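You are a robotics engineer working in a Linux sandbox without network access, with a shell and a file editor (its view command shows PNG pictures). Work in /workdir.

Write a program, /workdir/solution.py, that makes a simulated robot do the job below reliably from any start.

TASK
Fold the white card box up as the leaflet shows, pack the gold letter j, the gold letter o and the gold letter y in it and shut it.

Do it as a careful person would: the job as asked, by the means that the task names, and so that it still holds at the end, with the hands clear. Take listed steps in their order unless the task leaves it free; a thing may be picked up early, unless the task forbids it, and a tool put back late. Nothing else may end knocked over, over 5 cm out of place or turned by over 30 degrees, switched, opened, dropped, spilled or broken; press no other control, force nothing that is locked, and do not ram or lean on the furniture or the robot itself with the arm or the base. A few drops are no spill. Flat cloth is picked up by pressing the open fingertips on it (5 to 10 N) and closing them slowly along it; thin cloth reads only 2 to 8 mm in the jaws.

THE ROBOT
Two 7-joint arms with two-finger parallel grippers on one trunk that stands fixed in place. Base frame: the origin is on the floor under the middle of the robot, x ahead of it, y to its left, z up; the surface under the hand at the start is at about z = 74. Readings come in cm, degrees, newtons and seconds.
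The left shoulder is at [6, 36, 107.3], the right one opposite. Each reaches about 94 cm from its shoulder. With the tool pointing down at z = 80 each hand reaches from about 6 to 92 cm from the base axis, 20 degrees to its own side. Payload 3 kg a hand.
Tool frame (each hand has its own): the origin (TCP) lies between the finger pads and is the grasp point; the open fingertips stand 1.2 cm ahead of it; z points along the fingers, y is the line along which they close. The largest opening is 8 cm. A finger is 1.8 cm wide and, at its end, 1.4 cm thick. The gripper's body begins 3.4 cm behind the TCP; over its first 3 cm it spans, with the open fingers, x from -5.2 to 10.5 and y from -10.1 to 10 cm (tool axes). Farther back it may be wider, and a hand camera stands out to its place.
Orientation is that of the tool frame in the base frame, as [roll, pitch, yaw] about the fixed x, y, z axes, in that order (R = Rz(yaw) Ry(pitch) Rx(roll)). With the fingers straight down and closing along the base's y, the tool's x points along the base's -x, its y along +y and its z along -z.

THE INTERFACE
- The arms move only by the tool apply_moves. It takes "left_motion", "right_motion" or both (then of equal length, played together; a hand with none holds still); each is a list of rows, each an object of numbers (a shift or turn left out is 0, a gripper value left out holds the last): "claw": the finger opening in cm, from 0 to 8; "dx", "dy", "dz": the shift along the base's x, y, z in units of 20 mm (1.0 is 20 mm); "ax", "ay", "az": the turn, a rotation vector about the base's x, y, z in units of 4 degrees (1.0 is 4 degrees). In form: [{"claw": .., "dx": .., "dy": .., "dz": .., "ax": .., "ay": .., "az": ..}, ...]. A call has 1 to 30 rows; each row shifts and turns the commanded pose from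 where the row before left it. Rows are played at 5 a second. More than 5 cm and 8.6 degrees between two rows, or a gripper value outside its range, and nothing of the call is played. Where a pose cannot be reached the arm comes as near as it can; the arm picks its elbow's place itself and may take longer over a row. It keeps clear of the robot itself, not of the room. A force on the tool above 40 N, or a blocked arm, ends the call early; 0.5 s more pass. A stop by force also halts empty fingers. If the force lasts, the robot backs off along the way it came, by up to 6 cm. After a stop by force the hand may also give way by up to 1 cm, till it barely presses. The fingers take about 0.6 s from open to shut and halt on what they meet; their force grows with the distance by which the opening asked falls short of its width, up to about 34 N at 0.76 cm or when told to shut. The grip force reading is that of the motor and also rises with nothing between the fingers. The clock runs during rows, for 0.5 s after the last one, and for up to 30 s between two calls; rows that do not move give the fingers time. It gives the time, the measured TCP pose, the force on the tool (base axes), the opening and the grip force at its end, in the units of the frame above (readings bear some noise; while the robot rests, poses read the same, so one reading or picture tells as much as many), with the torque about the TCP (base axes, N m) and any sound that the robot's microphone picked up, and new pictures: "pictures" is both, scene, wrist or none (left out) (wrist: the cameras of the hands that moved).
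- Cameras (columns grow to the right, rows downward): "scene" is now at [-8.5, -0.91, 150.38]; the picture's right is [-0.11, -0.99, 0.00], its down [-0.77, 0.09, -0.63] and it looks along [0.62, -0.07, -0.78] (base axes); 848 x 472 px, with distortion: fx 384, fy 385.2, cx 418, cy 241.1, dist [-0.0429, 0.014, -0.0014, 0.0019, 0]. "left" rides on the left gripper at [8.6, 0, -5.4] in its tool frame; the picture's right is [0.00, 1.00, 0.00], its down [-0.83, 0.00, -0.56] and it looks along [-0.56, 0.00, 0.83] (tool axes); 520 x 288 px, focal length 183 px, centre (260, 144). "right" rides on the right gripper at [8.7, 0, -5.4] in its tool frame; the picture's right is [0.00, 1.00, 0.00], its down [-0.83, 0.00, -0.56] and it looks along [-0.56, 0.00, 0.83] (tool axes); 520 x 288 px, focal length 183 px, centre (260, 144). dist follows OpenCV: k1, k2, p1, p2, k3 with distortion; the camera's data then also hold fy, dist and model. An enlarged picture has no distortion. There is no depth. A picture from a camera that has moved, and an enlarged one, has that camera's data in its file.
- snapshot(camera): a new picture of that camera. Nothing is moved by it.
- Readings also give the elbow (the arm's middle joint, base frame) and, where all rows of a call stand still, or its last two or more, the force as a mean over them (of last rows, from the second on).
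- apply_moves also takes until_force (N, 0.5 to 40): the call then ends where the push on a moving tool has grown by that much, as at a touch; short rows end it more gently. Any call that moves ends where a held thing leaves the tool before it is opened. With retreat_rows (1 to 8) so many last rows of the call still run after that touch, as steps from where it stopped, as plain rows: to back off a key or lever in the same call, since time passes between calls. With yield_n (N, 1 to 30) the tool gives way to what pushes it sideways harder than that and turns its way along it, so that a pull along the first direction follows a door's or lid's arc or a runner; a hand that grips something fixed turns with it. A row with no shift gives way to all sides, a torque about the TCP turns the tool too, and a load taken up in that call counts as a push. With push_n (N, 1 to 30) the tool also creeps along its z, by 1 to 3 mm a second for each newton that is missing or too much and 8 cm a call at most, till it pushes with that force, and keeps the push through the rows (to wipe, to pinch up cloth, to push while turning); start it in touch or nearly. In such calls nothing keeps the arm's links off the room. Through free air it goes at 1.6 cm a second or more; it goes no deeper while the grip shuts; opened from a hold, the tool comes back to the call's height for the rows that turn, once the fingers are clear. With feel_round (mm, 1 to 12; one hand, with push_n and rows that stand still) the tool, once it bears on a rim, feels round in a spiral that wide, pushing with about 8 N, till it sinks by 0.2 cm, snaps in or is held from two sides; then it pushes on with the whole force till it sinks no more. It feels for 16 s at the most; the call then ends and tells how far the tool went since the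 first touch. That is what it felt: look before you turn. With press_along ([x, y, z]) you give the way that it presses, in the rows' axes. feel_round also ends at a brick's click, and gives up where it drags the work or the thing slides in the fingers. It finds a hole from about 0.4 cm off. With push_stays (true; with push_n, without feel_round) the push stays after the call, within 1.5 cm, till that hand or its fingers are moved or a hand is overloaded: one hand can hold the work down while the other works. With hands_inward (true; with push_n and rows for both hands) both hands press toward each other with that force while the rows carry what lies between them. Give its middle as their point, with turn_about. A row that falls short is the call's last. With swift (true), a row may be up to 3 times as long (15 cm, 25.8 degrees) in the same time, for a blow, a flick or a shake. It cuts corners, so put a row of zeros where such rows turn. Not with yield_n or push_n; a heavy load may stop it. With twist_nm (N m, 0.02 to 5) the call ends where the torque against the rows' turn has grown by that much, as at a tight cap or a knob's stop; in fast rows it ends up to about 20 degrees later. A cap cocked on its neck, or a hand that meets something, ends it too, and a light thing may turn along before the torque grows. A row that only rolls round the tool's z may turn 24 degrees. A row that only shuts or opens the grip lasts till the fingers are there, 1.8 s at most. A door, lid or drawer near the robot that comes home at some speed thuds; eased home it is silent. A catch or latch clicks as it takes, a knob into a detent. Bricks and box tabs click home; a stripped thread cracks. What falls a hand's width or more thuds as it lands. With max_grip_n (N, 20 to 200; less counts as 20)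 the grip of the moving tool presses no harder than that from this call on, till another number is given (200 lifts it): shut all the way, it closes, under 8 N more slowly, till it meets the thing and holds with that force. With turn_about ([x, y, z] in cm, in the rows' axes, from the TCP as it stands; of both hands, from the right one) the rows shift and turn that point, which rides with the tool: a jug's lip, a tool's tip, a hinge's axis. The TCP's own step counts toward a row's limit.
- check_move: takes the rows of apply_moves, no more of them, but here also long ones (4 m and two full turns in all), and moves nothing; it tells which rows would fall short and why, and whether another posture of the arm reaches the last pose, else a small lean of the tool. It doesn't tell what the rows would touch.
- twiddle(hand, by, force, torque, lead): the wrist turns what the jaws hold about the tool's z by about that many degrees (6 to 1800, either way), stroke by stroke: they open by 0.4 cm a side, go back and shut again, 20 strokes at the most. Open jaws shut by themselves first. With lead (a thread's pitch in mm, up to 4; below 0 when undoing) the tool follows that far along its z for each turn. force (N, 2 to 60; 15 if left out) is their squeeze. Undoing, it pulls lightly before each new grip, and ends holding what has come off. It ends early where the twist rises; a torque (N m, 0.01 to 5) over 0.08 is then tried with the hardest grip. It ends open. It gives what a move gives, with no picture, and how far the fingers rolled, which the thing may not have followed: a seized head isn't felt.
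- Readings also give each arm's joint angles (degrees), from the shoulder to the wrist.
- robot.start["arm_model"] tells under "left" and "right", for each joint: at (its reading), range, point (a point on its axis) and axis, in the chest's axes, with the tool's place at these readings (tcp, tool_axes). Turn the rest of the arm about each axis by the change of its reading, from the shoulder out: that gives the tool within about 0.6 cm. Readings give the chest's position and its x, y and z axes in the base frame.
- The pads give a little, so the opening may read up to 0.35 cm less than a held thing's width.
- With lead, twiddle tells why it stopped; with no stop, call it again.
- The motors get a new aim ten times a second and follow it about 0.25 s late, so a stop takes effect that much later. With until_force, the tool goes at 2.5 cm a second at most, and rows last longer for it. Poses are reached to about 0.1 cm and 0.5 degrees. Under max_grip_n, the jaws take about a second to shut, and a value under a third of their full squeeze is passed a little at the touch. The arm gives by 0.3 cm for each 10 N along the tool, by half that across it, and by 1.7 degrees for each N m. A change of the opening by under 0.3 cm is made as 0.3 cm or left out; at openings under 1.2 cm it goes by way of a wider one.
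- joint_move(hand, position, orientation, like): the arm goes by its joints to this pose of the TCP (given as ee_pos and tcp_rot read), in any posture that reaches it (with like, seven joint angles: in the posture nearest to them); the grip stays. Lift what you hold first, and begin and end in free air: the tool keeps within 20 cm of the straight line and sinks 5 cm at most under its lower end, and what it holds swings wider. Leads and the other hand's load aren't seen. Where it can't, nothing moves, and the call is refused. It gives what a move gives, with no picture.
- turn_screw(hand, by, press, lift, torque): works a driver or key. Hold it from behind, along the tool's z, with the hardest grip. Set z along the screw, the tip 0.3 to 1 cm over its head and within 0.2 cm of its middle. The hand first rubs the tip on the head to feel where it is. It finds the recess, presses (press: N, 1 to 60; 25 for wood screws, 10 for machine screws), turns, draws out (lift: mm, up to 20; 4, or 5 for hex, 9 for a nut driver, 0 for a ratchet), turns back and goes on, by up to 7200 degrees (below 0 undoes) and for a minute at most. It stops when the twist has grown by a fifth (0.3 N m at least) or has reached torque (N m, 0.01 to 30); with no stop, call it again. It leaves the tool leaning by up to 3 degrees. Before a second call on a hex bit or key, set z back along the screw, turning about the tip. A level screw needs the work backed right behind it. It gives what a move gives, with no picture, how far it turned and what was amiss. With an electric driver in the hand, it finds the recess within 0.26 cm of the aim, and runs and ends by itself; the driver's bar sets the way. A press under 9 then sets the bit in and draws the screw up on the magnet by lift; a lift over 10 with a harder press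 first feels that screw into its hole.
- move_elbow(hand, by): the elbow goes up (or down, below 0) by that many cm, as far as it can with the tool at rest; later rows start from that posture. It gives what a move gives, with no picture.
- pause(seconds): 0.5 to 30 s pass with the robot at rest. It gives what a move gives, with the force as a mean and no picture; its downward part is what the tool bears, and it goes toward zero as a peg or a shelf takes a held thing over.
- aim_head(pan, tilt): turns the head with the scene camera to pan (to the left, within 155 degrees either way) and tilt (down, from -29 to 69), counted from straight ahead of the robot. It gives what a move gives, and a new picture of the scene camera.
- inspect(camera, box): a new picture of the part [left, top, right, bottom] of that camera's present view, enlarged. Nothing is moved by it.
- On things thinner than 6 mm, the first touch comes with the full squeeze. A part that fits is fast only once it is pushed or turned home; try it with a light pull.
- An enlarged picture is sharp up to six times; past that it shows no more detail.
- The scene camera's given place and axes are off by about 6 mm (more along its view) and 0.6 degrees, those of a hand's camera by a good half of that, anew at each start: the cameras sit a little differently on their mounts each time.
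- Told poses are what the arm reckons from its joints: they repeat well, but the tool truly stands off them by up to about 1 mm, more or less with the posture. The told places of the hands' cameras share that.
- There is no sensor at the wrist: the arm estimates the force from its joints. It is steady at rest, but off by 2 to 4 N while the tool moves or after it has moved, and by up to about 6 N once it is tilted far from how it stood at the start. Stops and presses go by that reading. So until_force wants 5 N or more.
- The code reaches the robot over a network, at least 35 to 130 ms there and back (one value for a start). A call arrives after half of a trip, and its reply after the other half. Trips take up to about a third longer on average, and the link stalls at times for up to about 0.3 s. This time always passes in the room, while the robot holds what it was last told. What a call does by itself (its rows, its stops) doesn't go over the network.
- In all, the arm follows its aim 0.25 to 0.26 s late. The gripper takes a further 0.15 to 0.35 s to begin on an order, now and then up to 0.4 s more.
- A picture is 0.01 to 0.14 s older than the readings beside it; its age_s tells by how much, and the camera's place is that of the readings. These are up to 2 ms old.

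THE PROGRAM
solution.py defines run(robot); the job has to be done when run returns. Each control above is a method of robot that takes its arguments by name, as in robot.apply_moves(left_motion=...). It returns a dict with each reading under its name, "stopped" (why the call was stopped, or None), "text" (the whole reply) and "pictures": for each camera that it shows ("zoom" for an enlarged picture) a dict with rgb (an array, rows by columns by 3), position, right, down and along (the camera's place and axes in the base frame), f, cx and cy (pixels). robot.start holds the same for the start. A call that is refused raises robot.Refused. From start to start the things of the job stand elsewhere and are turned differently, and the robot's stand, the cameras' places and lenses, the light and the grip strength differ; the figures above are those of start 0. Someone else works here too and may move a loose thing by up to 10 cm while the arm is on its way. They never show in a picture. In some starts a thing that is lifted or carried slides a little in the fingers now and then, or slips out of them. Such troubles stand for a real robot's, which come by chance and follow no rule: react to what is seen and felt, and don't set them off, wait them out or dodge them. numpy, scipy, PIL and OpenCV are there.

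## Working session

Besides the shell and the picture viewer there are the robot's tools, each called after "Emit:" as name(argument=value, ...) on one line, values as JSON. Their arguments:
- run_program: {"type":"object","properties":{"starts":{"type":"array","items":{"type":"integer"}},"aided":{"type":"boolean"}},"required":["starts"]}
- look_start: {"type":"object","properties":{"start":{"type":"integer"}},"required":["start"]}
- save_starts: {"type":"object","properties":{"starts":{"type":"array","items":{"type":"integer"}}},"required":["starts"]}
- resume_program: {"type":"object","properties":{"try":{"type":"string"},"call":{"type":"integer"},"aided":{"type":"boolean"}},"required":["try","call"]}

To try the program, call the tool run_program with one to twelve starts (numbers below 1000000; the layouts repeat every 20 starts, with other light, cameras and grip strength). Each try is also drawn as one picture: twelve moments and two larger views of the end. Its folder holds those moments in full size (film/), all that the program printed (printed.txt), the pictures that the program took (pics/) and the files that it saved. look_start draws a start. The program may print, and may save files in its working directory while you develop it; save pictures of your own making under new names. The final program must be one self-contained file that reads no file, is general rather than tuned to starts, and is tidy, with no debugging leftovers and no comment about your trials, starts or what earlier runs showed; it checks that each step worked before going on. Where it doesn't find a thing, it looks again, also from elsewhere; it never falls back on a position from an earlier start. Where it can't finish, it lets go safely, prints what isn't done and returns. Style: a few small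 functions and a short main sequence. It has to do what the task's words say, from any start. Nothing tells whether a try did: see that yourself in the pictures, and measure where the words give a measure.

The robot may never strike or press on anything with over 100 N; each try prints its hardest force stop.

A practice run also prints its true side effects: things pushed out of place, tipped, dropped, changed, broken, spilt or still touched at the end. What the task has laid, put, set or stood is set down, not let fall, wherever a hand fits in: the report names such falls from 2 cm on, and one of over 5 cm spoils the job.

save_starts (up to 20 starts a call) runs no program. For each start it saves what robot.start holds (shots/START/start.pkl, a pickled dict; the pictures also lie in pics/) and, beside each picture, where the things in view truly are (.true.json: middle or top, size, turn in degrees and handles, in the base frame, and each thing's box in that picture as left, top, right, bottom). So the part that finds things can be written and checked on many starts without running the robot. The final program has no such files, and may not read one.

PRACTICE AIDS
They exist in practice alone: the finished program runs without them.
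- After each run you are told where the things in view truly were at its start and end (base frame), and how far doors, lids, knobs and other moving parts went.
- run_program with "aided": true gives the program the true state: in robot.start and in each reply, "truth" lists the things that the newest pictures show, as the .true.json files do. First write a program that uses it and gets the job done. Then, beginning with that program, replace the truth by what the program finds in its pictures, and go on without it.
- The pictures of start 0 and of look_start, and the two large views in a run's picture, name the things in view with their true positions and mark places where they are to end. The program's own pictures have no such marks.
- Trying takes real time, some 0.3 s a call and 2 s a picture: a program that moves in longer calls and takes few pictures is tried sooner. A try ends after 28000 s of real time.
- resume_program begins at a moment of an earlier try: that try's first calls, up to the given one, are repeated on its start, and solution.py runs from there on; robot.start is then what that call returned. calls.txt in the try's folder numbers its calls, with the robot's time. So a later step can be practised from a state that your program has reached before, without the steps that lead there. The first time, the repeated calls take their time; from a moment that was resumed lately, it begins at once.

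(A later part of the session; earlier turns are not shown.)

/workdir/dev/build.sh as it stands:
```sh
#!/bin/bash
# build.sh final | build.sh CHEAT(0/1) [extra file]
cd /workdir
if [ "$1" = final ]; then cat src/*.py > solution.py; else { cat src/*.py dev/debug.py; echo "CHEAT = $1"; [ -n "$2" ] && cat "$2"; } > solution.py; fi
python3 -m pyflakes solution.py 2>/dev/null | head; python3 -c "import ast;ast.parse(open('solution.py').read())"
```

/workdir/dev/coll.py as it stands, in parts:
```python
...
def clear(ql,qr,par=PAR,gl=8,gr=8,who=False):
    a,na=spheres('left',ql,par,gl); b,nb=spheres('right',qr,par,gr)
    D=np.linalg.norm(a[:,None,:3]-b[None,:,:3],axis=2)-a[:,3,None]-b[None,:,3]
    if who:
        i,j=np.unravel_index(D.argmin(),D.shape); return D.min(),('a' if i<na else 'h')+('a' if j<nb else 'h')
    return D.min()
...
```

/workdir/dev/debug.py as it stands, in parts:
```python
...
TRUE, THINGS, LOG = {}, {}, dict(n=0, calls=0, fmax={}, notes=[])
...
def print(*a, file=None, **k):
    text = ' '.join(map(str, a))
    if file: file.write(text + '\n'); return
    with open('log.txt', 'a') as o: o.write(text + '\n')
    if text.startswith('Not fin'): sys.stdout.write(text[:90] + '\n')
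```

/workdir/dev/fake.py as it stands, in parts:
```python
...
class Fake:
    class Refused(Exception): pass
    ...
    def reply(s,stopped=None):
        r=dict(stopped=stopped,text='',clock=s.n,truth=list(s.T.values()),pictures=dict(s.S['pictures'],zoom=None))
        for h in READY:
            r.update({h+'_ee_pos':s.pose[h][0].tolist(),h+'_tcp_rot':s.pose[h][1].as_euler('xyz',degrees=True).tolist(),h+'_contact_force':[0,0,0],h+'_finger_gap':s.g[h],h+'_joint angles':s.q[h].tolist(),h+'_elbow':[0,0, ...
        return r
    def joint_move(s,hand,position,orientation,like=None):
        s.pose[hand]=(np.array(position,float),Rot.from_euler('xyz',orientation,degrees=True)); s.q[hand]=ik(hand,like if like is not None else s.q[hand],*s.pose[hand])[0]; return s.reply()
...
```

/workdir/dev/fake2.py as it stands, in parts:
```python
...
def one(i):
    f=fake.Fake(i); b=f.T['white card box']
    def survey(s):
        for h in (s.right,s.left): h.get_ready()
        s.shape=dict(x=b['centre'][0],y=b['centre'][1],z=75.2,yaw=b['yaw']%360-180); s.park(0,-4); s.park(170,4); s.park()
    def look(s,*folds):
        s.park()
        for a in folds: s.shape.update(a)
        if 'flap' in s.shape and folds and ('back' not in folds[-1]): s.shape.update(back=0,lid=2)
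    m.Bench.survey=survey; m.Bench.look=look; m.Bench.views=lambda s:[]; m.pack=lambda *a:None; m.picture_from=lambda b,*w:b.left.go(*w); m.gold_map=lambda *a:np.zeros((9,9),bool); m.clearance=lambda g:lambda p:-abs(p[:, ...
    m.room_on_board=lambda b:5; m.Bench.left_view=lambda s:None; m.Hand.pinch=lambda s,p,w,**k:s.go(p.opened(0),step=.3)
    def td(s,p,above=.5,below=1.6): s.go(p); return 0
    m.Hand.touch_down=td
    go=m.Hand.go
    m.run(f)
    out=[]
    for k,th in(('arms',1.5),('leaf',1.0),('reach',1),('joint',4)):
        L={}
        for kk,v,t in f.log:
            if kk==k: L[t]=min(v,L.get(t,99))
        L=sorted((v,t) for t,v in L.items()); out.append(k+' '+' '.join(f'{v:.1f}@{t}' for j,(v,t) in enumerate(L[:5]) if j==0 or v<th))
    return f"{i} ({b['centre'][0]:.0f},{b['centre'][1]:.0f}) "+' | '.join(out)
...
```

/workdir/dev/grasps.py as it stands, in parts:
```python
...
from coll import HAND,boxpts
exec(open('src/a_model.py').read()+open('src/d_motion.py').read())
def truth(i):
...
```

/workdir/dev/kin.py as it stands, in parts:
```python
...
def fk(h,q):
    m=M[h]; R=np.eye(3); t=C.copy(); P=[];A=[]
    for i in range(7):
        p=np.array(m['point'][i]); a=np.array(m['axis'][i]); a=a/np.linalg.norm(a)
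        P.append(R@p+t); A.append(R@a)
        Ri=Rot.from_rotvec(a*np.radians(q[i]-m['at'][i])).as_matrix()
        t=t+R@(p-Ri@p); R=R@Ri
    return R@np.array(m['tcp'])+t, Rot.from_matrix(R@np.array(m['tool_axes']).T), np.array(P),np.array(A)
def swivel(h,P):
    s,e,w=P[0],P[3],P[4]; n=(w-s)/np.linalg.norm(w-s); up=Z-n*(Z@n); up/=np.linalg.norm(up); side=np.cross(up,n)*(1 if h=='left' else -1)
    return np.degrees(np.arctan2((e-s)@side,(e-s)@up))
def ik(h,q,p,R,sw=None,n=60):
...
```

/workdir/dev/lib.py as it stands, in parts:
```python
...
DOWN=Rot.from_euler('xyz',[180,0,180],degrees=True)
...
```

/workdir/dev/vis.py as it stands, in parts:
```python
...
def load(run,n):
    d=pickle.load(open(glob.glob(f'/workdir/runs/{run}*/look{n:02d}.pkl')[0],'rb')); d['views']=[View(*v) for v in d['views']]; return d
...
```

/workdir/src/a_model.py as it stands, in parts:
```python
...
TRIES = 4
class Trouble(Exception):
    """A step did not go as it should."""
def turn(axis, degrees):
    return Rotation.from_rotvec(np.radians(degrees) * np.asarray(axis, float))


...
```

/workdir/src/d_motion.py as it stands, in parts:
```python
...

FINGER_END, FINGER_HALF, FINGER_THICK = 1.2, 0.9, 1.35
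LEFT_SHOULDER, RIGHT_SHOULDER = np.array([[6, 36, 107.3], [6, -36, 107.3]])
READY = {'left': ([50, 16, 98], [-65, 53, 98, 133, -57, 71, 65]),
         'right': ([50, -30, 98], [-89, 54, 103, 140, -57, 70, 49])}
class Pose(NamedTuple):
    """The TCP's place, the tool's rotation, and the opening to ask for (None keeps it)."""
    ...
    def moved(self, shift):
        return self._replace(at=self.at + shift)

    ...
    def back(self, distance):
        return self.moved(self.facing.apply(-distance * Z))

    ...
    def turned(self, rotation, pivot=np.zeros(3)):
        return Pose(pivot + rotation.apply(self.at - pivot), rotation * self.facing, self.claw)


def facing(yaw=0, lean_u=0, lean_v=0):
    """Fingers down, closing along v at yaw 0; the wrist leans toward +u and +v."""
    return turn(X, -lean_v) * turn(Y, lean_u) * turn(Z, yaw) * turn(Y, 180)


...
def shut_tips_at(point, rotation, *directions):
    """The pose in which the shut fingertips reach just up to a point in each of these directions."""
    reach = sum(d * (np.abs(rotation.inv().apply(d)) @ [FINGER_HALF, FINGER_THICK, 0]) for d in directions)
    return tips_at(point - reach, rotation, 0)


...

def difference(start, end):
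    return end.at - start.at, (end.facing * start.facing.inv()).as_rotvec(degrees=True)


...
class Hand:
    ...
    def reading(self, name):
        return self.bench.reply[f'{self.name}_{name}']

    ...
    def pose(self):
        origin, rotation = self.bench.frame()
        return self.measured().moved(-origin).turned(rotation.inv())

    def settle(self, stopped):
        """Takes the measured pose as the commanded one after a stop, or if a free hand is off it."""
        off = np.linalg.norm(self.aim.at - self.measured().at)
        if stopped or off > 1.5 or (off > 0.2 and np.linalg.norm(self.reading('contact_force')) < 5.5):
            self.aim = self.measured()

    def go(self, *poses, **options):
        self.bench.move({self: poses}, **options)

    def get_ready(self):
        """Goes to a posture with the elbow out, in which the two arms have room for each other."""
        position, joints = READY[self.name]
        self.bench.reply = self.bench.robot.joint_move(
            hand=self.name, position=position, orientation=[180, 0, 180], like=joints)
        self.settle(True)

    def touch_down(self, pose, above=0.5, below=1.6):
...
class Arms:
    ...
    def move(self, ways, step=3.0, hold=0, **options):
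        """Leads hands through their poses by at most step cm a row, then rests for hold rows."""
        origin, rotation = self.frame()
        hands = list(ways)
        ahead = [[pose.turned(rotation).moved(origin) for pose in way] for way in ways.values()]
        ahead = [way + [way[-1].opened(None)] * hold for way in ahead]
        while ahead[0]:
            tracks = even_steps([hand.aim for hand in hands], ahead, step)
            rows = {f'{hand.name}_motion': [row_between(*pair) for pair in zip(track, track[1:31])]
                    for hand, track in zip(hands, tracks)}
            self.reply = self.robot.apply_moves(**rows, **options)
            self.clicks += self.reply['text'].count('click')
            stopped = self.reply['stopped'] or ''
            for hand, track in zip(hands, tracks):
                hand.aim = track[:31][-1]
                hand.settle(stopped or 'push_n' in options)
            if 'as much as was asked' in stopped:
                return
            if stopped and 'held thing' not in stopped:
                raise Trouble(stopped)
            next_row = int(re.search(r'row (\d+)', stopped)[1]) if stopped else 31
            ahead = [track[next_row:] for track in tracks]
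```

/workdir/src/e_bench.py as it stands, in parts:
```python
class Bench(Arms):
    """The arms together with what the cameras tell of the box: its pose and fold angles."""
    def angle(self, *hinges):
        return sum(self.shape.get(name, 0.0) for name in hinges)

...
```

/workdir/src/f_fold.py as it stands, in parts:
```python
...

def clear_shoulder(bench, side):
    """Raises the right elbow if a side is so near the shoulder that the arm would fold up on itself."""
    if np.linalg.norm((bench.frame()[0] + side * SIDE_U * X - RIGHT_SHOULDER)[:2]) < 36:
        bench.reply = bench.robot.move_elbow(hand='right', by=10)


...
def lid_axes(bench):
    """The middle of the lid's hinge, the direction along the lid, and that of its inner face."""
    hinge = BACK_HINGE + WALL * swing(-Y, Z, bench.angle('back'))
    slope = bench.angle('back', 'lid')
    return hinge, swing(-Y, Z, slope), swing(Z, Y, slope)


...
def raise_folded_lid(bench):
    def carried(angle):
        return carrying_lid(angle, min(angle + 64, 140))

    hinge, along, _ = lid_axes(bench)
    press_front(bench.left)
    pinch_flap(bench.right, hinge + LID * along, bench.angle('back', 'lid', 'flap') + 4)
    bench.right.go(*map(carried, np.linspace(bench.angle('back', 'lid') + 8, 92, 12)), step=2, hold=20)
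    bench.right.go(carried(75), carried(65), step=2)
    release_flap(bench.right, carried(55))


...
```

```bash
cd /workdir; sed -n '/^5[0-9] /p;/^6[0-3] /p' runs/078_start72/trace.txt | cut -c1-125; cat runs/078_start76/calls.txt | cut -c1-200; cat runs/078_start76/trace.txt | cut -c1-150; sed -n 1083,1086p solution.py; grep -B6 -A3 "pick_letter:1085" runs/078_start74/trace.txt | head -12| cut -c1-130; grep -E "^28[5-9] |^29[0-3] " runs/078_start64/trace.txt | cut -c1-130; grep -E " j " runs/078_start61/log.txt runs/078_start74/log.txt runs/078_start66/log.txt -h | cut -c1-150
```

```text
50 park:478 l [41.41 -3.33 97.14] F[0 1 0] g7.99/0.1 q[-38  59  93 129 -63  65  -1] r [ 42.11 -42.37 100.15] F[1 2 1] g7.99/0
52 pin:536 l [41.31 -0.96 83.97] F[0 2 0] g7.99/0.0 q[-39  67  74 135 -85  45   3]
53 pin:537 l [41.35 -0.94 77.33] F[0 3 2] g7.99/0.0 q[-34  71  65 131 -94  41   6]
54 pin:537 l [41.36 -0.92 76.94] F[1 3 2] g7.99/0.0 q[-34  72  64 131 -94  41   6]
55 pin:538 l [41.37 -0.93 76.9 ] F[ 0  7 24] g7.99/0.1 q[-34  71  64 131 -94  40   6]
56 stand_side:612 r [ 28.45 -19.7   88.63] F[ 0  1 -1] g0.0/17.1 q[-101   42  113  174  -48   41   38]
57 stand_side:613 r [ 28.46 -19.73  88.64] F[ 0  1 -1] g0.0/17.7 q[-101   42  113  174  -48   41   38]
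58 stand_side:613 r [ 35.74 -15.63  79.03] F[ 0  2 -1] g0.0/17.0 q[-18  18  36 160 -48   4  54]
60 stand_side:616 r [ 30.19 -15.78  84.11] F[1 0 0] g0.0/17.6 q[-76  20  98 170 -37  18  47]
61 park:477 l [41.37 -0.97 86.23] F[ 0  2 -1] g7.99/0.0 q[-40  65  77 136 -81  45   2]
62 park:477 r [ 30.17 -15.73  87.19] F[ 0  1 -1] g0.0/17.4 q[-89  28 110 170 -40  28  50]
63 park:478 l [41.44 -3.39 97.2 ] F[0 5 0] g7.99/0.1 q[-38  58  93 129 -62  64  -1] r [ 42.17 -42.38 100.15] F[1 1 0] g7.99/0
1 3.9 s joint_move
2 5.3 s apply_moves
3 6.5 s apply_moves
4 7.8 s apply_moves
5 9.0 s apply_moves
2 back_off:412 r [ 50.   -29.98  98.04] F[-1  0  0] g8.0/0.0 q[-90  52 103 140 -55  69  48]
3 back_off:413 r [ 50.03 -30.01 104.98] F[0 0 0] g8.0/0.1 q[-93  53 112 136 -49  77  45]
4 back_off:412 l [ 56.98  21.83 100.98] F[0 2 0] g8.0/0.1 q[  9   1   7 127   0  52  16]
5 back_off:413 l [ 56.98  21.81 107.96] F[-1  2 -1] g8.0/0.1 q[  9  -4   7 121   1  62  15]
    if hand.pose().at[2] > pose.at[2] + 0.4:
        raise Trouble('the hand met something on its way down')
    hand.go(pose.opened(max(SQUEEZED * grasp[3] - 0.15, 1.05)), hold=4, max_grip_n=20)
    if not holds_letter(hand):
281 release_flap:781 r [ 56.74 -20.11 100.6 ] F[0 0 0] g7.01/0.0 q[-44  25  77 118 -51  79  48]
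282 park:477 l [49.13  3.41 86.27] F[ 0 -1 -1] g8.0/0.1 q[-54  80  68 134 -89  19 -11]
283 park:478 l [48.66  8.18 97.2 ] F[ 0  0 -1] g8.0/0.1 q[-56  55  94 132 -59  62 -12] r [ 52.94 -30.56 100.11] F[ 0 -1 -1] g8.0/0
284 picture_from:1047 l [ 48.87  25.95 101.24] F[0 3 0] g8.0/0.0 q[-80  50 107 136 -56  83 -27]
285 picture_from:1047 l [64.98 20.52 85.45] F[-2  2  0] g8.0/0.0 q[-46  62  71 109 -67  65 -31]
286 pick_letter:1082 l [64.93 20.42 77.17] F[1 0 1] g3.07/0.0 q[-42  68  62 107 -74  59 -29]
287 pick_letter:1085 l [64.95 20.38 77.24] F[-1  0  3] g1.07/2.2 q[-42  68  62 107 -74  59 -29]
288 set_down:1111 l [64.92 20.35 77.67] F[-1  1 -1] g1.1/3.9 q[-42  67  63 107 -73  59 -29]
289 set_down:1112 l [64.93 20.36 77.67] F[-1  1  0] g2.3/0.0 q[-42  67  63 107 -73  59 -29]
290 set_down:1113 l [64.86 20.35 86.19] F[0 0 0] g2.3/0.0 q[-46  61  71 109 -66  65 -31]
291 picture_from:1047 l [50.07 -6.09 95.21] F[0 1 0] g8.0/0.0 q[-21  54  79 108 -58  71  -6]
292 picture_from:1047 l [ 48.84  25.91 101.19] F[ 1  2 -1] g8.0/0.1 q[-80  50 107 136 -56  83 -27]
285 press_front:750 l [53.64  5.22 85.76] F[-1  2  0] g8.0/0.0 q[-56  85  70 129 -80  25 -25]
286 press_front:751 l [53.7   5.27 82.52] F[ 0  3 -1] g8.0/0.0 q[-53  83  65 127 -79  20 -27]
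287 press_front:751 l [53.72  5.27 81.76] F[0 2 0] g8.0/0.0 q[-52  84  64 127 -79  19 -27]
288 press_front:752 l [53.72  5.3  81.55] F[-1  6 16] g8.0/0.1 q[-52  84  64 126 -79  19 -28]
289 pinch_flap:774 r [ 62.14 -35.17  83.34] F[ 1 -2  1] g8.0/0.1 q[-63  50  60 120 -32  41   8]
290 pinch_flap:775 r [ 61.98 -33.22  78.35] F[-1  2  3] g7.94/0.0 q[-57  54  53 120 -36  36  11]
291 back_off:412 r [ 61.98 -33.21  78.35] F[-2  1  4] g7.94/0.1 q[-57  54  53 120 -36  36  11]
292 back_off:413 r [ 62.25 -35.79  84.84] F[1 0 0] g8.0/0.0 q[-65  48  61 121 -30  43   7]
293 back_off:412 l [53.77  5.35 81.46] F[-1  3  1] g8.0/0.1 q[-52  84  64 126 -78  19 -28]
274 j 22.5,30.4,69 true 22.6,30.4,0.8,68 t0 yaw-90
275 j 22.6,30.2,69 true 22.6,30.4,0.8,68 t0 yaw-21
279 j None true 22.6,30.4,0.8,68 t0 yaw-90
280 j 22.5,30.4,69 true 22.6,30.4,0.8,68 t0 yaw-90
281 j 22.6,30.4,69 true 22.6,30.4,0.8,68 t0 yaw-90
282 j 22.5,30.2,69 true 22.6,30.4,0.8,68 t0 yaw-131
291 j -2.2,3.5,90 true -2.0,3.6,1.1,88 t0 yaw-90 grip 5.12/5.3
284 j 16.0,24.1,0 true 16.0,24.0,0.8,356 t0 yaw-90
285 j 15.9,24.0,0 true 16.0,24.0,0.8,356 t0 yaw-90
291 j None true 15.9,23.8,0.8,0 t0 yaw-90 pick_letter:1085 stopped in row 2 (left hand): the force on the tool passed its
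292 j 16.0,24.0,0 true 15.9,23.8,0.8,0 t0 yaw-90
293 j 15.9,24.0,3 true 15.9,23.8,0.8,0 t0 yaw-90
294 j 15.9,24.0,0 true 15.9,23.8,0.8,0 t0 yaw-17
303 j -2.2,3.3,270 true -2.2,3.4,1.1,267 t0 yaw-90 pick_letter:1085 stopped in row 3 (left hand): the held thing left the tool; th grip 4.98/5.8
296 j 16.0,31.0,261 true 15.9,31.1,0.8,260 t0 yaw-90
297 j 16.0,31.0,261 true 15.9,31.1,0.8,260 t0 yaw-119
305 j None true 16.0,31.2,0.8,258 t0 yaw-90 pick_letter:1085 stopped in row 5 (left hand): the held thing left the tool; th grip 4.93/8.0 carry_letter
306 j 16.3,31.2,261 true 16.0,31.2,0.8,258 t0 yaw-90
307 j 16.3,31.2,258 true 16.0,31.2,0.8,258 t0 yaw-90
308 j 16.1,31.3,261 true 16.0,31.2,0.8,258 t0 yaw-12
316 j -2.2,3.5,273 true -2.2,3.6,1.1,270 t0 yaw-90 grip 1.12/3.5
```

```bash
cd /workdir; python3 - <<'E'
import sys; sys.path.insert(0,'/workdir/dev')
from kin import *
RD={'left': ([50, 16, 98], [-65, 53, 98, 133, -57, 71, 65]),'right': ([50, -30, 98], [-89, 54, 103, 140, -57, 70, 49])}
def path(h,q0,q1):
    P=np.array([fk(h,np.array(q0)*(1-t)+np.array(q1)*t)[0] for t in np.linspace(0,1,21)]); d=P[-1]-P[0]
    t=np.clip((P-P[0])@d/max(d@d,1e-6),0,1)
    return 'dip %.1f dev %.1f'%(min(P[0,2],P[-1,2])-P[:,2].min(),np.linalg.norm(P-P[0]-t[:,None]*d,axis=1).max())
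print('76',path('left',[9,1,7,127,0,52,16],RD['left'][1]))
for i in range(0,20,2):
    S=pickle.load(open(f'/workdir/shots/{i}/start.pkl','rb'))
    print(i,*[f"{h} {np.round(S[h+'_ee_pos'])} {path(h,S[h+'_joint angles'],RD[h][1])}" for h in RD])
E
cat runs/078_start76/printed.txt | tail -5; ls runs/078_start76
```

```text
76 dip 13.4 dev 14.1
0 left [ 57.  28. 106.] dip 12.5 dev 14.1 right [ 49. -16. 108.] dip 12.9 dev 15.3
2 left [ 59.  21. 107.] dip 11.7 dev 12.2 right [ 62. -22. 106.] dip 12.8 dev 13.2
4 left [ 50.  32. 109.] dip 11.8 dev 15.4 right [ 64. -15. 108.] dip 12.2 dev 13.3
6 left [ 51.  30. 107.] dip 12.4 dev 15.3 right [ 62. -27. 104.] dip 13.6 dev 13.8
8 left [ 45.  26. 100.] dip 13.9 dev 16.6 right [ 60. -15.  99.] dip 14.6 dev 15.9
10 left [ 48.  19. 104.] dip 12.9 dev 15.4 right [ 54. -28. 107.] dip 13.4 dev 14.6
12 left [ 62.  20. 104.] dip 12.3 dev 12.5 right [ 46. -29. 107.] dip 13.6 dev 16.5
14 left [ 55.  33. 100.] dip 14.3 dev 16.0 right [ 55. -16. 108.] dip 12.9 dev 14.3
16 left [ 51.  24. 102.] dip 13.6 dev 15.8 right [ 53. -15. 102.] dip 14.6 dev 16.9
18 left [ 55.  18. 104.] dip 12.7 dev 13.4 right [ 62. -29. 106.] dip 13.6 dev 13.7
Not finished: it found no way there; nothing moved
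calls.txt
film
film.png
log.txt
pics
printed.txt
solution.py
trace.txt
```

```bash
cd /workdir; python3 - <<'E'
import sys; sys.path.insert(0,'/workdir/dev')
from kin import *
RD={'left': ([50, 16, 98], [-65, 53, 98, 133, -57, 71, 65]),'right': ([50, -30, 98], [-89, 54, 103, 140, -57, 70, 49])}
for h in RD:
    q=RD[h][1]; f=fk(h,q); print(h,swivel(h,f[2]),f[2][3])
    for sw in (40,30,20):
        s0=swivel(h,f[2]); q,e=ik(h,q,np.array(RD[h][0],float),DOWN,sw*np.sign(s0)); print(sw,np.round(q),round(e,4),np.round(fk(h,q)[2][3]))
E
python3 dev/res.py 078_start72 50 <<'E'
h = bench.right
def rep(t): print(t, np.round(h.pose().at,1), h.reading('joint angles'), h.reading('elbow'), bench.reply['stopped'], *LOG['notes']); LOG['notes'].clear()
rep('start')
for by in (10, 10):
    bench.reply = bench.robot.move_elbow(hand='right', by=by); rep('elbow'); print(bench.reply['text'][:200])
h.go(Pose(np.array([-5, -15, 18]), facing(50, 4, -8), 0)); rep('half')
h.go(shut_tips_at(np.array([-14.6, 2, 10]), facing(10, 7, -8), X, -Z)); rep('above')
h.go(shut_tips_at(np.array([-14.6, 2, 2.8]), facing(10, 7, -8), X, -Z)); rep('low')
E
```

```text
left 55.09735361834501 [ 23.77  54.79 127.26]
40 [-68.  39.  97. 135. -45.  60.  57.] 0.0 [ 21.  51. 133.]
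30 [-71.  29.  98. 136. -36.  55.  51.] 0.0001 [ 18.  47. 135.]
20 [-75.  20. 101. 137. -25.  50.  43.] 0.0 [ 16.  43. 138.]
right 55.426212083703966 [ 14.46 -60.33 127.4 ]
40 [-95.  40. 105. 142. -45.  60.  41.] 0.0 [ 12. -55. 133.]
30 [-100.   30.  109.  143.  -36.   54.   35.] 0.0 [ 11. -51. 136.]
20 [-110.   22.  117.  144.  -26.   49.   27.] 0.0 [ 10. -46. 138.]
50 t114 lift_side a226 sN=27 mv -0.1,-0.0,0 err 0.12 -0.02 0.0 
```

Emit:
resume_program(try="078_start72", call=50)

```text
start 72: the program ran to its end; ended at 121 s after 5 calls; force stops 0; side effects: none; picture: runs/079_start72/film.png
truly, at the start (base frame, cm): white card box middle [43.1, -17.3, 75.3], turned -180.0 degrees; gold letter j middle [62.0, 9.6, 76.0], turned -70.0 degrees; white card box inside top [43.1, -17.5, 75.5], turned -180.0 degrees; gold letter o middle [52.8, 8.9, 76.0], turned -25.0 degrees; gold letter y middle [32.3, 12.4, 76.0], turned 42.0 degrees; box leaflet middle [69.6, -20.0, 88.5], turned -90.0 degrees; red t-shirt middle [66.0, 32.5, 77.6], its own corners (two of the hem, then the upper outer ends) [[65.6, 40.4, 74.5], [66.4, 33.2, 74.5], [56.2, 27.6, 74.5], [73.7, 38.0, 74.5]], the middle of its top edge [63.7, 24.1, 74.9], 20% lying open; shirt basket middle [65.1, 32.8, 78.0], turned 180.0 degrees; white card box left back ear middle [54.4, -28.1, 75.3], turned to 0.0 degrees (shut 90.0, open 0.0); white card box left lid wing middle [53.3, -38.8, 75.3], turned to 0.0 degrees (shut 90.0, open 0.0); packing board middle [53.9, -20.0, 74.6], turned -90.0 degrees; white card box left side middle [54.4, -17.3, 75.3], turned to -0.0 degrees (shut 90.0, open 0.0); white card box back wall middle [43.1, -28.2, 75.3], turned to -0.0 degrees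 (shut 90.0, open 0.0); white card box lid middle [43.1, -38.5, 75.3], turned to 0.0 degrees (shut 90.0, open 0.0); white card box left front ear middle [54.4, -6.6, 75.3], turned to -0.0 degrees (shut 90.0, open 0.0); folded red t-shirt middle [92.2, 32.0, 77.1], turned -89.0 degrees
truly, at the end (base frame, cm): white card box middle [41.6, -17.4, 75.4], turned -179.0 degrees; gold letter j middle [62.0, 9.6, 76.0], turned -70.0 degrees; white card box inside top [41.6, -17.6, 75.5], turned -179.0 degrees; gold letter o middle [52.8, 8.9, 76.0], turned -25.0 degrees; gold letter y middle [32.3, 12.4, 76.0], turned 42.0 degrees; white card box right side middle [30.6, -17.5, 76.5], turned to 26.6 degrees (shut 90.0, open 0.0); white card box right back ear middle [30.8, -28.3, 76.5], turned to 0.1 degrees (shut 90.0, open 0.0); white card box right front ear middle [30.5, -6.8, 76.6], turned to 0.6 degrees (shut 90.0, open 0.0); white card box back wall middle [41.8, -28.2, 75.4], turned to -0.0 degrees (shut 90.0, open 0.0); white card box wall top middle [41.5, -3.6, 75.4], turned to -0.0 degrees (shut 90.0, open 0.0); white card box inner wall middle [41.4, -0.6, 75.4], turned to -0.0 degrees (shut 90.0, open 0.0); white card box front wall middle [41.5, -6.6, 75.4], turned to 0.2 degrees (shut 90.0, open 0.0); white card box right lid wing middle [31.7, -39.0, 75.4], turned to 0.0 degrees (shut 90.0, open 0.0); white card box left front ear middle [52.5, -6.5, 76.5], turned to 0.0 degrees (shut 90.0, open 0.0); white card box lid middle [41.9, -38.5, 75.3], turned to 0.0 degrees (shut 90.0, open 0.0); white card box left side middle [52.7, -17.2, 76.5], turned to 26.5 degrees (shut 90.0, open 0.0)
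truly, parts that move: white card box left back ear turns from 90 (shut) to 0 (open) degrees: 0 at the start, 0 to 0 on the way, 0 at the end; white card box left lid wing turns from 90 (shut) to 0 (open) degrees: 0 at the start, 0 to 0 on the way, -0 at the end; white card box left side turns from 90 (shut) to 0 (open) degrees: -0 at the start, -0 to 59.6 on the way, 26.5 at the end; white card box back wall turns from 90 (shut) to 0 (open) degrees: -0 at the start, -0 to -0 on the way, -0 at the end; white card box lid turns from 90 (shut) to 0 (open) degrees: 0 at the start, 0 to 0 on the way, 0 at the end; white card box left front ear turns from 90 (shut) to 0 (open) degrees: -0 at the start, -0 to -0 on the way, 0 at the end; white card box right back ear turns from 90 (shut) to 0 (open) degrees: 0 at the start, 0 to 0.1 on the way, 0.1 at the end; white card box right lid wing turns from 90 (shut) to 0 (open) degrees: 0 at the start, 0 to 0 on the way, 0 at the end
```

```bash
cd /workdir; cat runs/079*/log.txt
```

```text
start [ -0.  -24.9  25. ] [-119.3, 71.6, 111.7, 150.6, -55.5, 79.9, -58.8] [-1.49, -65.1, 120.2] None
elbow [ -0.  -24.9  25. ] [-131.0, 50.8, 118.6, 152.9, -39.6, 64.0, -71.4] [-2.91, -57.3, 130.3] None
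clock: 115.2
left_ee_pos: [41.41, -3.33, 97.15]
left_tcp_rot: [-179.9, 8.1, 91.1]
left_contact_force: [0.0, 1.3, -0.5]
left_moment: [-0.13, 0.22, 0.05]
left_finger_gap: 7.99
left_grasp_force: 0.0
left
elbow [ -0.  -24.8  24.9] [-161.0, 29.9, 147.4, 155.5, -9.9, 52.2, -94.8] [-1.7, -43.42, 138.2] None
clock: 116.7
left_ee_pos: [41.45, -3.28, 97.14]
left_tcp_rot: [-179.9, 8.1, 91.1]
left_contact_force: [0.3, 2.0, -0.9]
left_moment: [-0.19, 0.21, 0.04]
left_finger_gap: 7.99
left_grasp_force: 0.0
left
half [ -5. -15.  18.] [-140.3, 33.2, 136.8, 167.2, -20.1, 44.5, -33.6] [0.23, -48.2, 137.01] None
above [-13.3  -1.7  12.8] [-99.6, 39.7, 111.8, 173.7, -47.4, 37.7, 40.7] [10.61, -54.79, 133.62] None run:1300 right  row 6 (row 6: the arm would meet the robot's body; short by 1.5 cm and 3.0 degrees)
low [-13.3  -1.7  12.8] [-99.7, 39.7, 111.9, 173.7, -47.3, 37.8, 40.6] [10.61, -54.79, 133.62] None run:1301 right  row 1 (row 1: the arm would meet the robot's body; short by 2.4 cm and 2.0 degrees)
```

```bash
cd /workdir; python3 - <<'E'
import re
def sub(f,a,b,n=1):
    s=open(f).read(); assert s.count(a)>=1,(f,a); open(f,'w').write(s.replace(a,b,n))
s=open('src/f_fold.py').read()
s=re.sub(r'def clear_shoulder.*?\n\n\n','',s,flags=re.S); s=s.replace("    clear_shoulder(bench, side)\n",""); open('src/f_fold.py','w').write(s)
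sub('src/d_motion.py','''def difference(start, end):''','''def clear_of_shoulder(pose):
    """The pose, in the base frame, leaning about the fingertips where the right arm would fold up on itself."""
    tips, wrist = pose.back(-FINGER_END).at, pose.back(WRIST).at
    lack = max(30 - np.linalg.norm(wrist - RIGHT_SHOULDER), 0)
    axis = np.cross(wrist - tips, wrist - RIGHT_SHOULDER)
    return pose.turned(turn(axis / np.linalg.norm(axis), np.degrees(lack / WRIST)), tips)


def difference(start, end):''')
sub('src/d_motion.py',"FINGER_END, FINGER_HALF, FINGER_THICK = 1.2, 0.9, 1.35","FINGER_END, FINGER_HALF, FINGER_THICK, WRIST = 1.2, 0.9, 1.35, 20.7")
sub('src/d_motion.py',"[[pose.turned(rotation).moved(origin) for pose in way]","[[clear_of_shoulder(pose.turned(rotation).moved(origin)) for pose in way]")
sub('src/f_fold.py',"    slope = bench.angle('back', 'lid')\n    return hinge,","    slope = max(bench.angle('back', 'lid'), 0)\n    return hinge,")
sub('src/f_fold.py',"bench.angle('back', 'lid', 'flap') + 4)","bench.angle('back', 'lid') + 82)")
E
sed -i 's/s.log.append((.reach.,/s.log.append(("near",np.linalg.norm(s.pose[h][0]-s.pose[h][1].apply([0,0,20.7])-P[0])-28.3,tag+h[0])); s.log.append(("reach",/' dev/fake.py; sed -i "s/('reach',1),('joint',4)/('reach',1),('near',2),('joint',4)/" dev/fake2.py; timeout 500 python3 dev/fake2.py 12 18 6
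cat > /tmp/extra.py <<'E'
def run(robot):
    bench = Bench(robot); bench.right.get_ready()
    for tag, pos, q in (('same', *READY['left']), ('same', *READY['left']), ('half', [50, 16, 98], [-71, 29, 98, 136, -36, 55, 51]), ('final', *READY['left'])):
        try:
            r = robot.joint_move(hand='left', position=pos, orientation=[180, 0, 180], like=q); print(tag, r['clock'], r['left_joint angles'], r['text'][-200:])
        except robot.Refused as e: print(tag, e)
E
dev/build.sh 0 /tmp/extra.py
```

```text
12 (43,-17) arms 0.5@lock_front_wallhh | leaf 1.2@pull_closerr | reach 15.7@fold_earl | near 0.6@parkr 1.1@stand_sider 1.6@fold_earr 1.7@crease_wingr 1.9@lift_sider | joint -8.9@shut_lidr2 -5.0@parkr2 2.1@fold_wingr2
18 (48,-16) arms 0.5@lock_front_wallhh | leaf 2.1@pull_closerr | reach 13.5@fold_earl | near 4.7@stand_sider | joint 1.6@fold_wingr2
6 (45,-11) arms 0.5@lock_front_wallhh | leaf 1.2@pull_closerr | reach 17.5@fold_earl | near 1.7@fold_earr 1.7@crease_wingr | joint -23.0@shut_lidr2 -21.7@parkr2 2.9@raise_folded_lidl2 3.2@shut_lidl2 3.8@lock_front_walll2
```

Emit:
run_program(starts=[76], aided=true)

```text
start 76: the program ran to its end; ended at 11 s after 5 calls; force stops 0; side effects: none; picture: runs/080_start76/film.png
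truly, at the start (base frame, cm): white card box middle [67.6, -10.0, 75.3], turned 180.0 degrees; gold letter j middle [79.8, 16.3, 76.0], turned -40.0 degrees; white card box inside top [67.6, -10.2, 75.5], turned 180.0 degrees; gold letter o middle [70.6, 13.9, 76.0], turned -45.0 degrees; gold letter y middle [54.7, 11.4, 76.0], turned -55.0 degrees; white card box right back ear middle [56.2, -20.7, 75.3], turned to 0.0 degrees (shut 90.0, open 0.0); white card box back wall middle [67.5, -20.8, 75.3], turned to -0.0 degrees (shut 90.0, open 0.0); white card box right lid wing middle [57.2, -31.4, 75.3], turned to 0.0 degrees (shut 90.0, open 0.0); white card box lid middle [67.5, -31.1, 75.3], turned to 0.0 degrees (shut 90.0, open 0.0); white card box right side middle [56.3, -9.9, 75.3], turned to -0.0 degrees (shut 90.0, open 0.0); white card box left back ear middle [78.8, -20.8, 75.3], turned to 0.0 degrees (shut 90.0, open 0.0); white card box left lid wing middle [77.7, -31.5, 75.3], turned to 0.0 degrees (shut 90.0, open 0.0); white card box inner wall middle [67.7, 6.8, 75.3], turned to -0.0 degrees (shut 90.0, open 0.0); packing board middle [78.4, -12.7, 74.6], turned -90.0 degrees; white card box lid flap middle [67.4, -40.9, 75.3], turned to 0.0 degrees (shut 90.0, open 0.0); white card box left side middle [78.9, -10.1, 75.3], turned to -0.0 degrees (shut 90.0, open 0.0)
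truly, at the end (base frame, cm): white card box middle [67.6, -10.0, 75.3], turned 180.0 degrees; gold letter j middle [79.8, 16.3, 76.0], turned -40.0 degrees; white card box inside top [67.6, -10.2, 75.5], turned 180.0 degrees; gold letter o middle [70.6, 13.9, 76.0], turned -45.0 degrees; gold letter y middle [54.7, 11.4, 76.0], turned -55.0 degrees; white card box right lid wing middle [57.2, -31.4, 75.3], turned to 0.0 degrees (shut 90.0, open 0.0); white card box right back ear middle [56.2, -20.7, 75.3], turned to 0.0 degrees (shut 90.0, open 0.0); white card box right front ear middle [56.4, 0.8, 75.3], turned to -0.0 degrees (shut 90.0, open 0.0); white card box lid middle [67.5, -31.1, 75.3], turned to 0.0 degrees (shut 90.0, open 0.0); white card box back wall middle [67.5, -20.8, 75.3], turned to -0.0 degrees (shut 90.0, open 0.0); white card box inner wall middle [67.7, 6.8, 75.3], turned to -0.0 degrees (shut 90.0, open 0.0); white card box lid flap middle [67.4, -40.9, 75.3], turned to 0.0 degrees (shut 90.0, open 0.0); white card box right side middle [56.3, -9.9, 75.3], turned to -0.0 degrees (shut 90.0, open 0.0); white card box wall top middle [67.7, 3.8, 75.3], turned to -0.0 degrees (shut 90.0, open 0.0); white card box front wall middle [67.7, 0.8, 75.3], turned to -0.0 degrees (shut 90.0, open 0.0); white card box left lid wing middle [77.7, -31.5, 75.3], turned to 0.0 degrees (shut 90.0, open 0.0)
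truly, parts that move: white card box right back ear turns from 90 (shut) to 0 (open) degrees: 0 at the start, 0 to 0 on the way, 0 at the end; white card box back wall turns from 90 (shut) to 0 (open) degrees: -0 at the start, -0 to -0 on the way, -0 at the end; white card box right lid wing turns from 90 (shut) to 0 (open) degrees: 0 at the start, 0 to 0 on the way, 0 at the end; white card box lid turns from 90 (shut) to 0 (open) degrees: 0 at the start, 0 to 0 on the way, 0 at the end; white card box right side turns from 90 (shut) to 0 (open) degrees: -0 at the start, -0 to -0 on the way, -0 at the end; white card box left back ear turns from 90 (shut) to 0 (open) degrees: 0 at the start, 0 to 0 on the way, 0 at the end; white card box left lid wing turns from 90 (shut) to 0 (open) degrees: 0 at the start, 0 to 0 on the way, 0 at the end; white card box inner wall turns from 90 (shut) to 0 (open) degrees: -0 at the start, -0 to -0 on the way, -0 at the end
```

```bash
cd /workdir; cat runs/080*/log.txt
```

```text
same it found no way there; nothing moved
same 7.8 [-65.9, 50.1, 97.5, 133.3, -55.1, 68.5, 63.5] , 69.0, 48.2]
right_elbow: [14.01, -59.8, 128.19]
chest position: [-0.01, 0.02, 107.28]
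chest axes: [[1.0, 0.0001, -0.0001], [-0.0001, 1.0, 0.0001], [0.0001, -0.0001, 1.0]]
head pan, tilt: [6.0, 45.0]
half 9.2 [-71.4, 28.2, 98.1, 135.6, -35.4, 54.4, 50.4] .0, 140.3, -55.6, 69.0, 48.2]
right_elbow: [14.01, -59.8, 128.19]
chest position: [0.0, 0.02, 107.28]
chest axes: [[1.0, 0.0, -0.0001], [0.0, 1.0, 0.0], [0.0001, 0.0, 1.0]]
head pan, tilt: [6.0, 45.0]
final 10.7 [-65.9, 50.4, 97.5, 133.3, -55.2, 68.9, 63.4] , 102.9, 140.3, -55.6, 69.0, 48.2]
right_elbow: [14.01, -59.8, 128.19]
chest position: [-0.01, 0.02, 107.28]
chest axes: [[1.0, 0.0, 0.0], [0.0, 1.0, 0.0], [0.0, 0.0, 1.0]]
head pan, tilt: [6.0, 45.0]
```

```bash
cd /workdir; python3 - <<'E'
import sys; sys.path.insert(0,'/workdir/dev')
from kin import *
RD={'left': [[-75,20,101,137,-25,50,43],[-71, 29, 98, 136, -36, 55, 51],[-65, 53, 98, 133, -57, 71, 65]],'right': [[-110,22,117,144,-26,49,27],[-100,30,109,143,-36,54,35],[-89, 54, 103, 140, -57, 70, 49]]}
def path(h,q0,q1):
    P=np.array([fk(h,np.array(q0)*(1-t)+np.array(q1)*t)[0] for t in np.linspace(0,1,21)]); d=P[-1]-P[0]
    t=np.clip((P-P[0])@d/max(d@d,1e-6),0,1)
    return '%.1f/%.1f'%(min(P[0,2],P[-1,2])-P[:,2].min(),np.linalg.norm(P-P[0]-t[:,None]*d,axis=1).max())
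for h in RD: print(h,[path(h,q,RD[h][2]) for q in RD[h]])
for i in range(0,20,4):
    S=pickle.load(open(f'/workdir/shots/{i}/start.pkl','rb'))
    print(i,*[f"{h} {[path(h,S[h+'_joint angles'],q) for q in RD[h]]}" for h in RD])
E
head -3 runs/078_start6*/calls.txt | grep joint
```

```text
left ['0.0/1.2', '0.0/0.5', '0.0/0.0']
right ['0.0/1.8', '0.0/0.7', '0.0/0.0']
0 left ['4.5/7.0', '6.7/9.1', '12.5/14.1'] right ['6.8/8.0', '8.2/9.3', '12.9/15.3']
4 left ['5.2/9.0', '7.0/10.7', '11.8/15.4'] right ['2.2/6.1', '5.0/8.0', '12.2/13.3']
8 left ['7.7/9.1', '9.4/11.1', '13.9/16.6'] right ['5.7/6.3', '8.1/8.7', '14.6/15.9']
12 left ['3.0/5.2', '5.7/7.3', '12.3/12.5'] right ['8.6/9.8', '9.6/11.1', '13.6/16.5']
16 left ['6.4/8.0', '8.4/10.0', '13.6/15.8'] right ['7.1/8.4', '9.0/10.3', '14.6/16.9']
1 3.8 s joint_move
2 7.2 s joint_move
1 3.9 s joint_move
2 7.2 s joint_move
1 4.1 s joint_move
2 7.6 s joint_move
1 3.9 s joint_move
2 7.3 s joint_move
```

```bash
cd /workdir; python3 - <<'E'
def sub(f,a,b,n=1):
    s=open(f).read(); assert s.count(a)>=1,(f,a); open(f,'w').write(s.replace(a,b,n))
sub('src/d_motion.py','''        position, joints = READY[self.name]
        self.bench.reply = self.bench.robot.joint_move(
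            hand=self.name, position=position, orientation=[180, 0, 180], like=joints)
        self.settle(True)
''','''        robot, (position, joints) = self.bench.robot, READY[self.name]
        for _ in range(2 * TRIES):
            with suppress(robot.Refused):
                self.bench.reply = robot.joint_move(hand=self.name, position=position, orientation=[180, 0, 180], like=joints)
                self.settle(True)
                return
        raise Trouble(f'the {self.name} arm finds no way to its working posture')
''')
sub('src/a_model.py',"import re\n","import re\nfrom contextlib import suppress\n")
E
dev/build.sh 0
```

```text
(no output)
```

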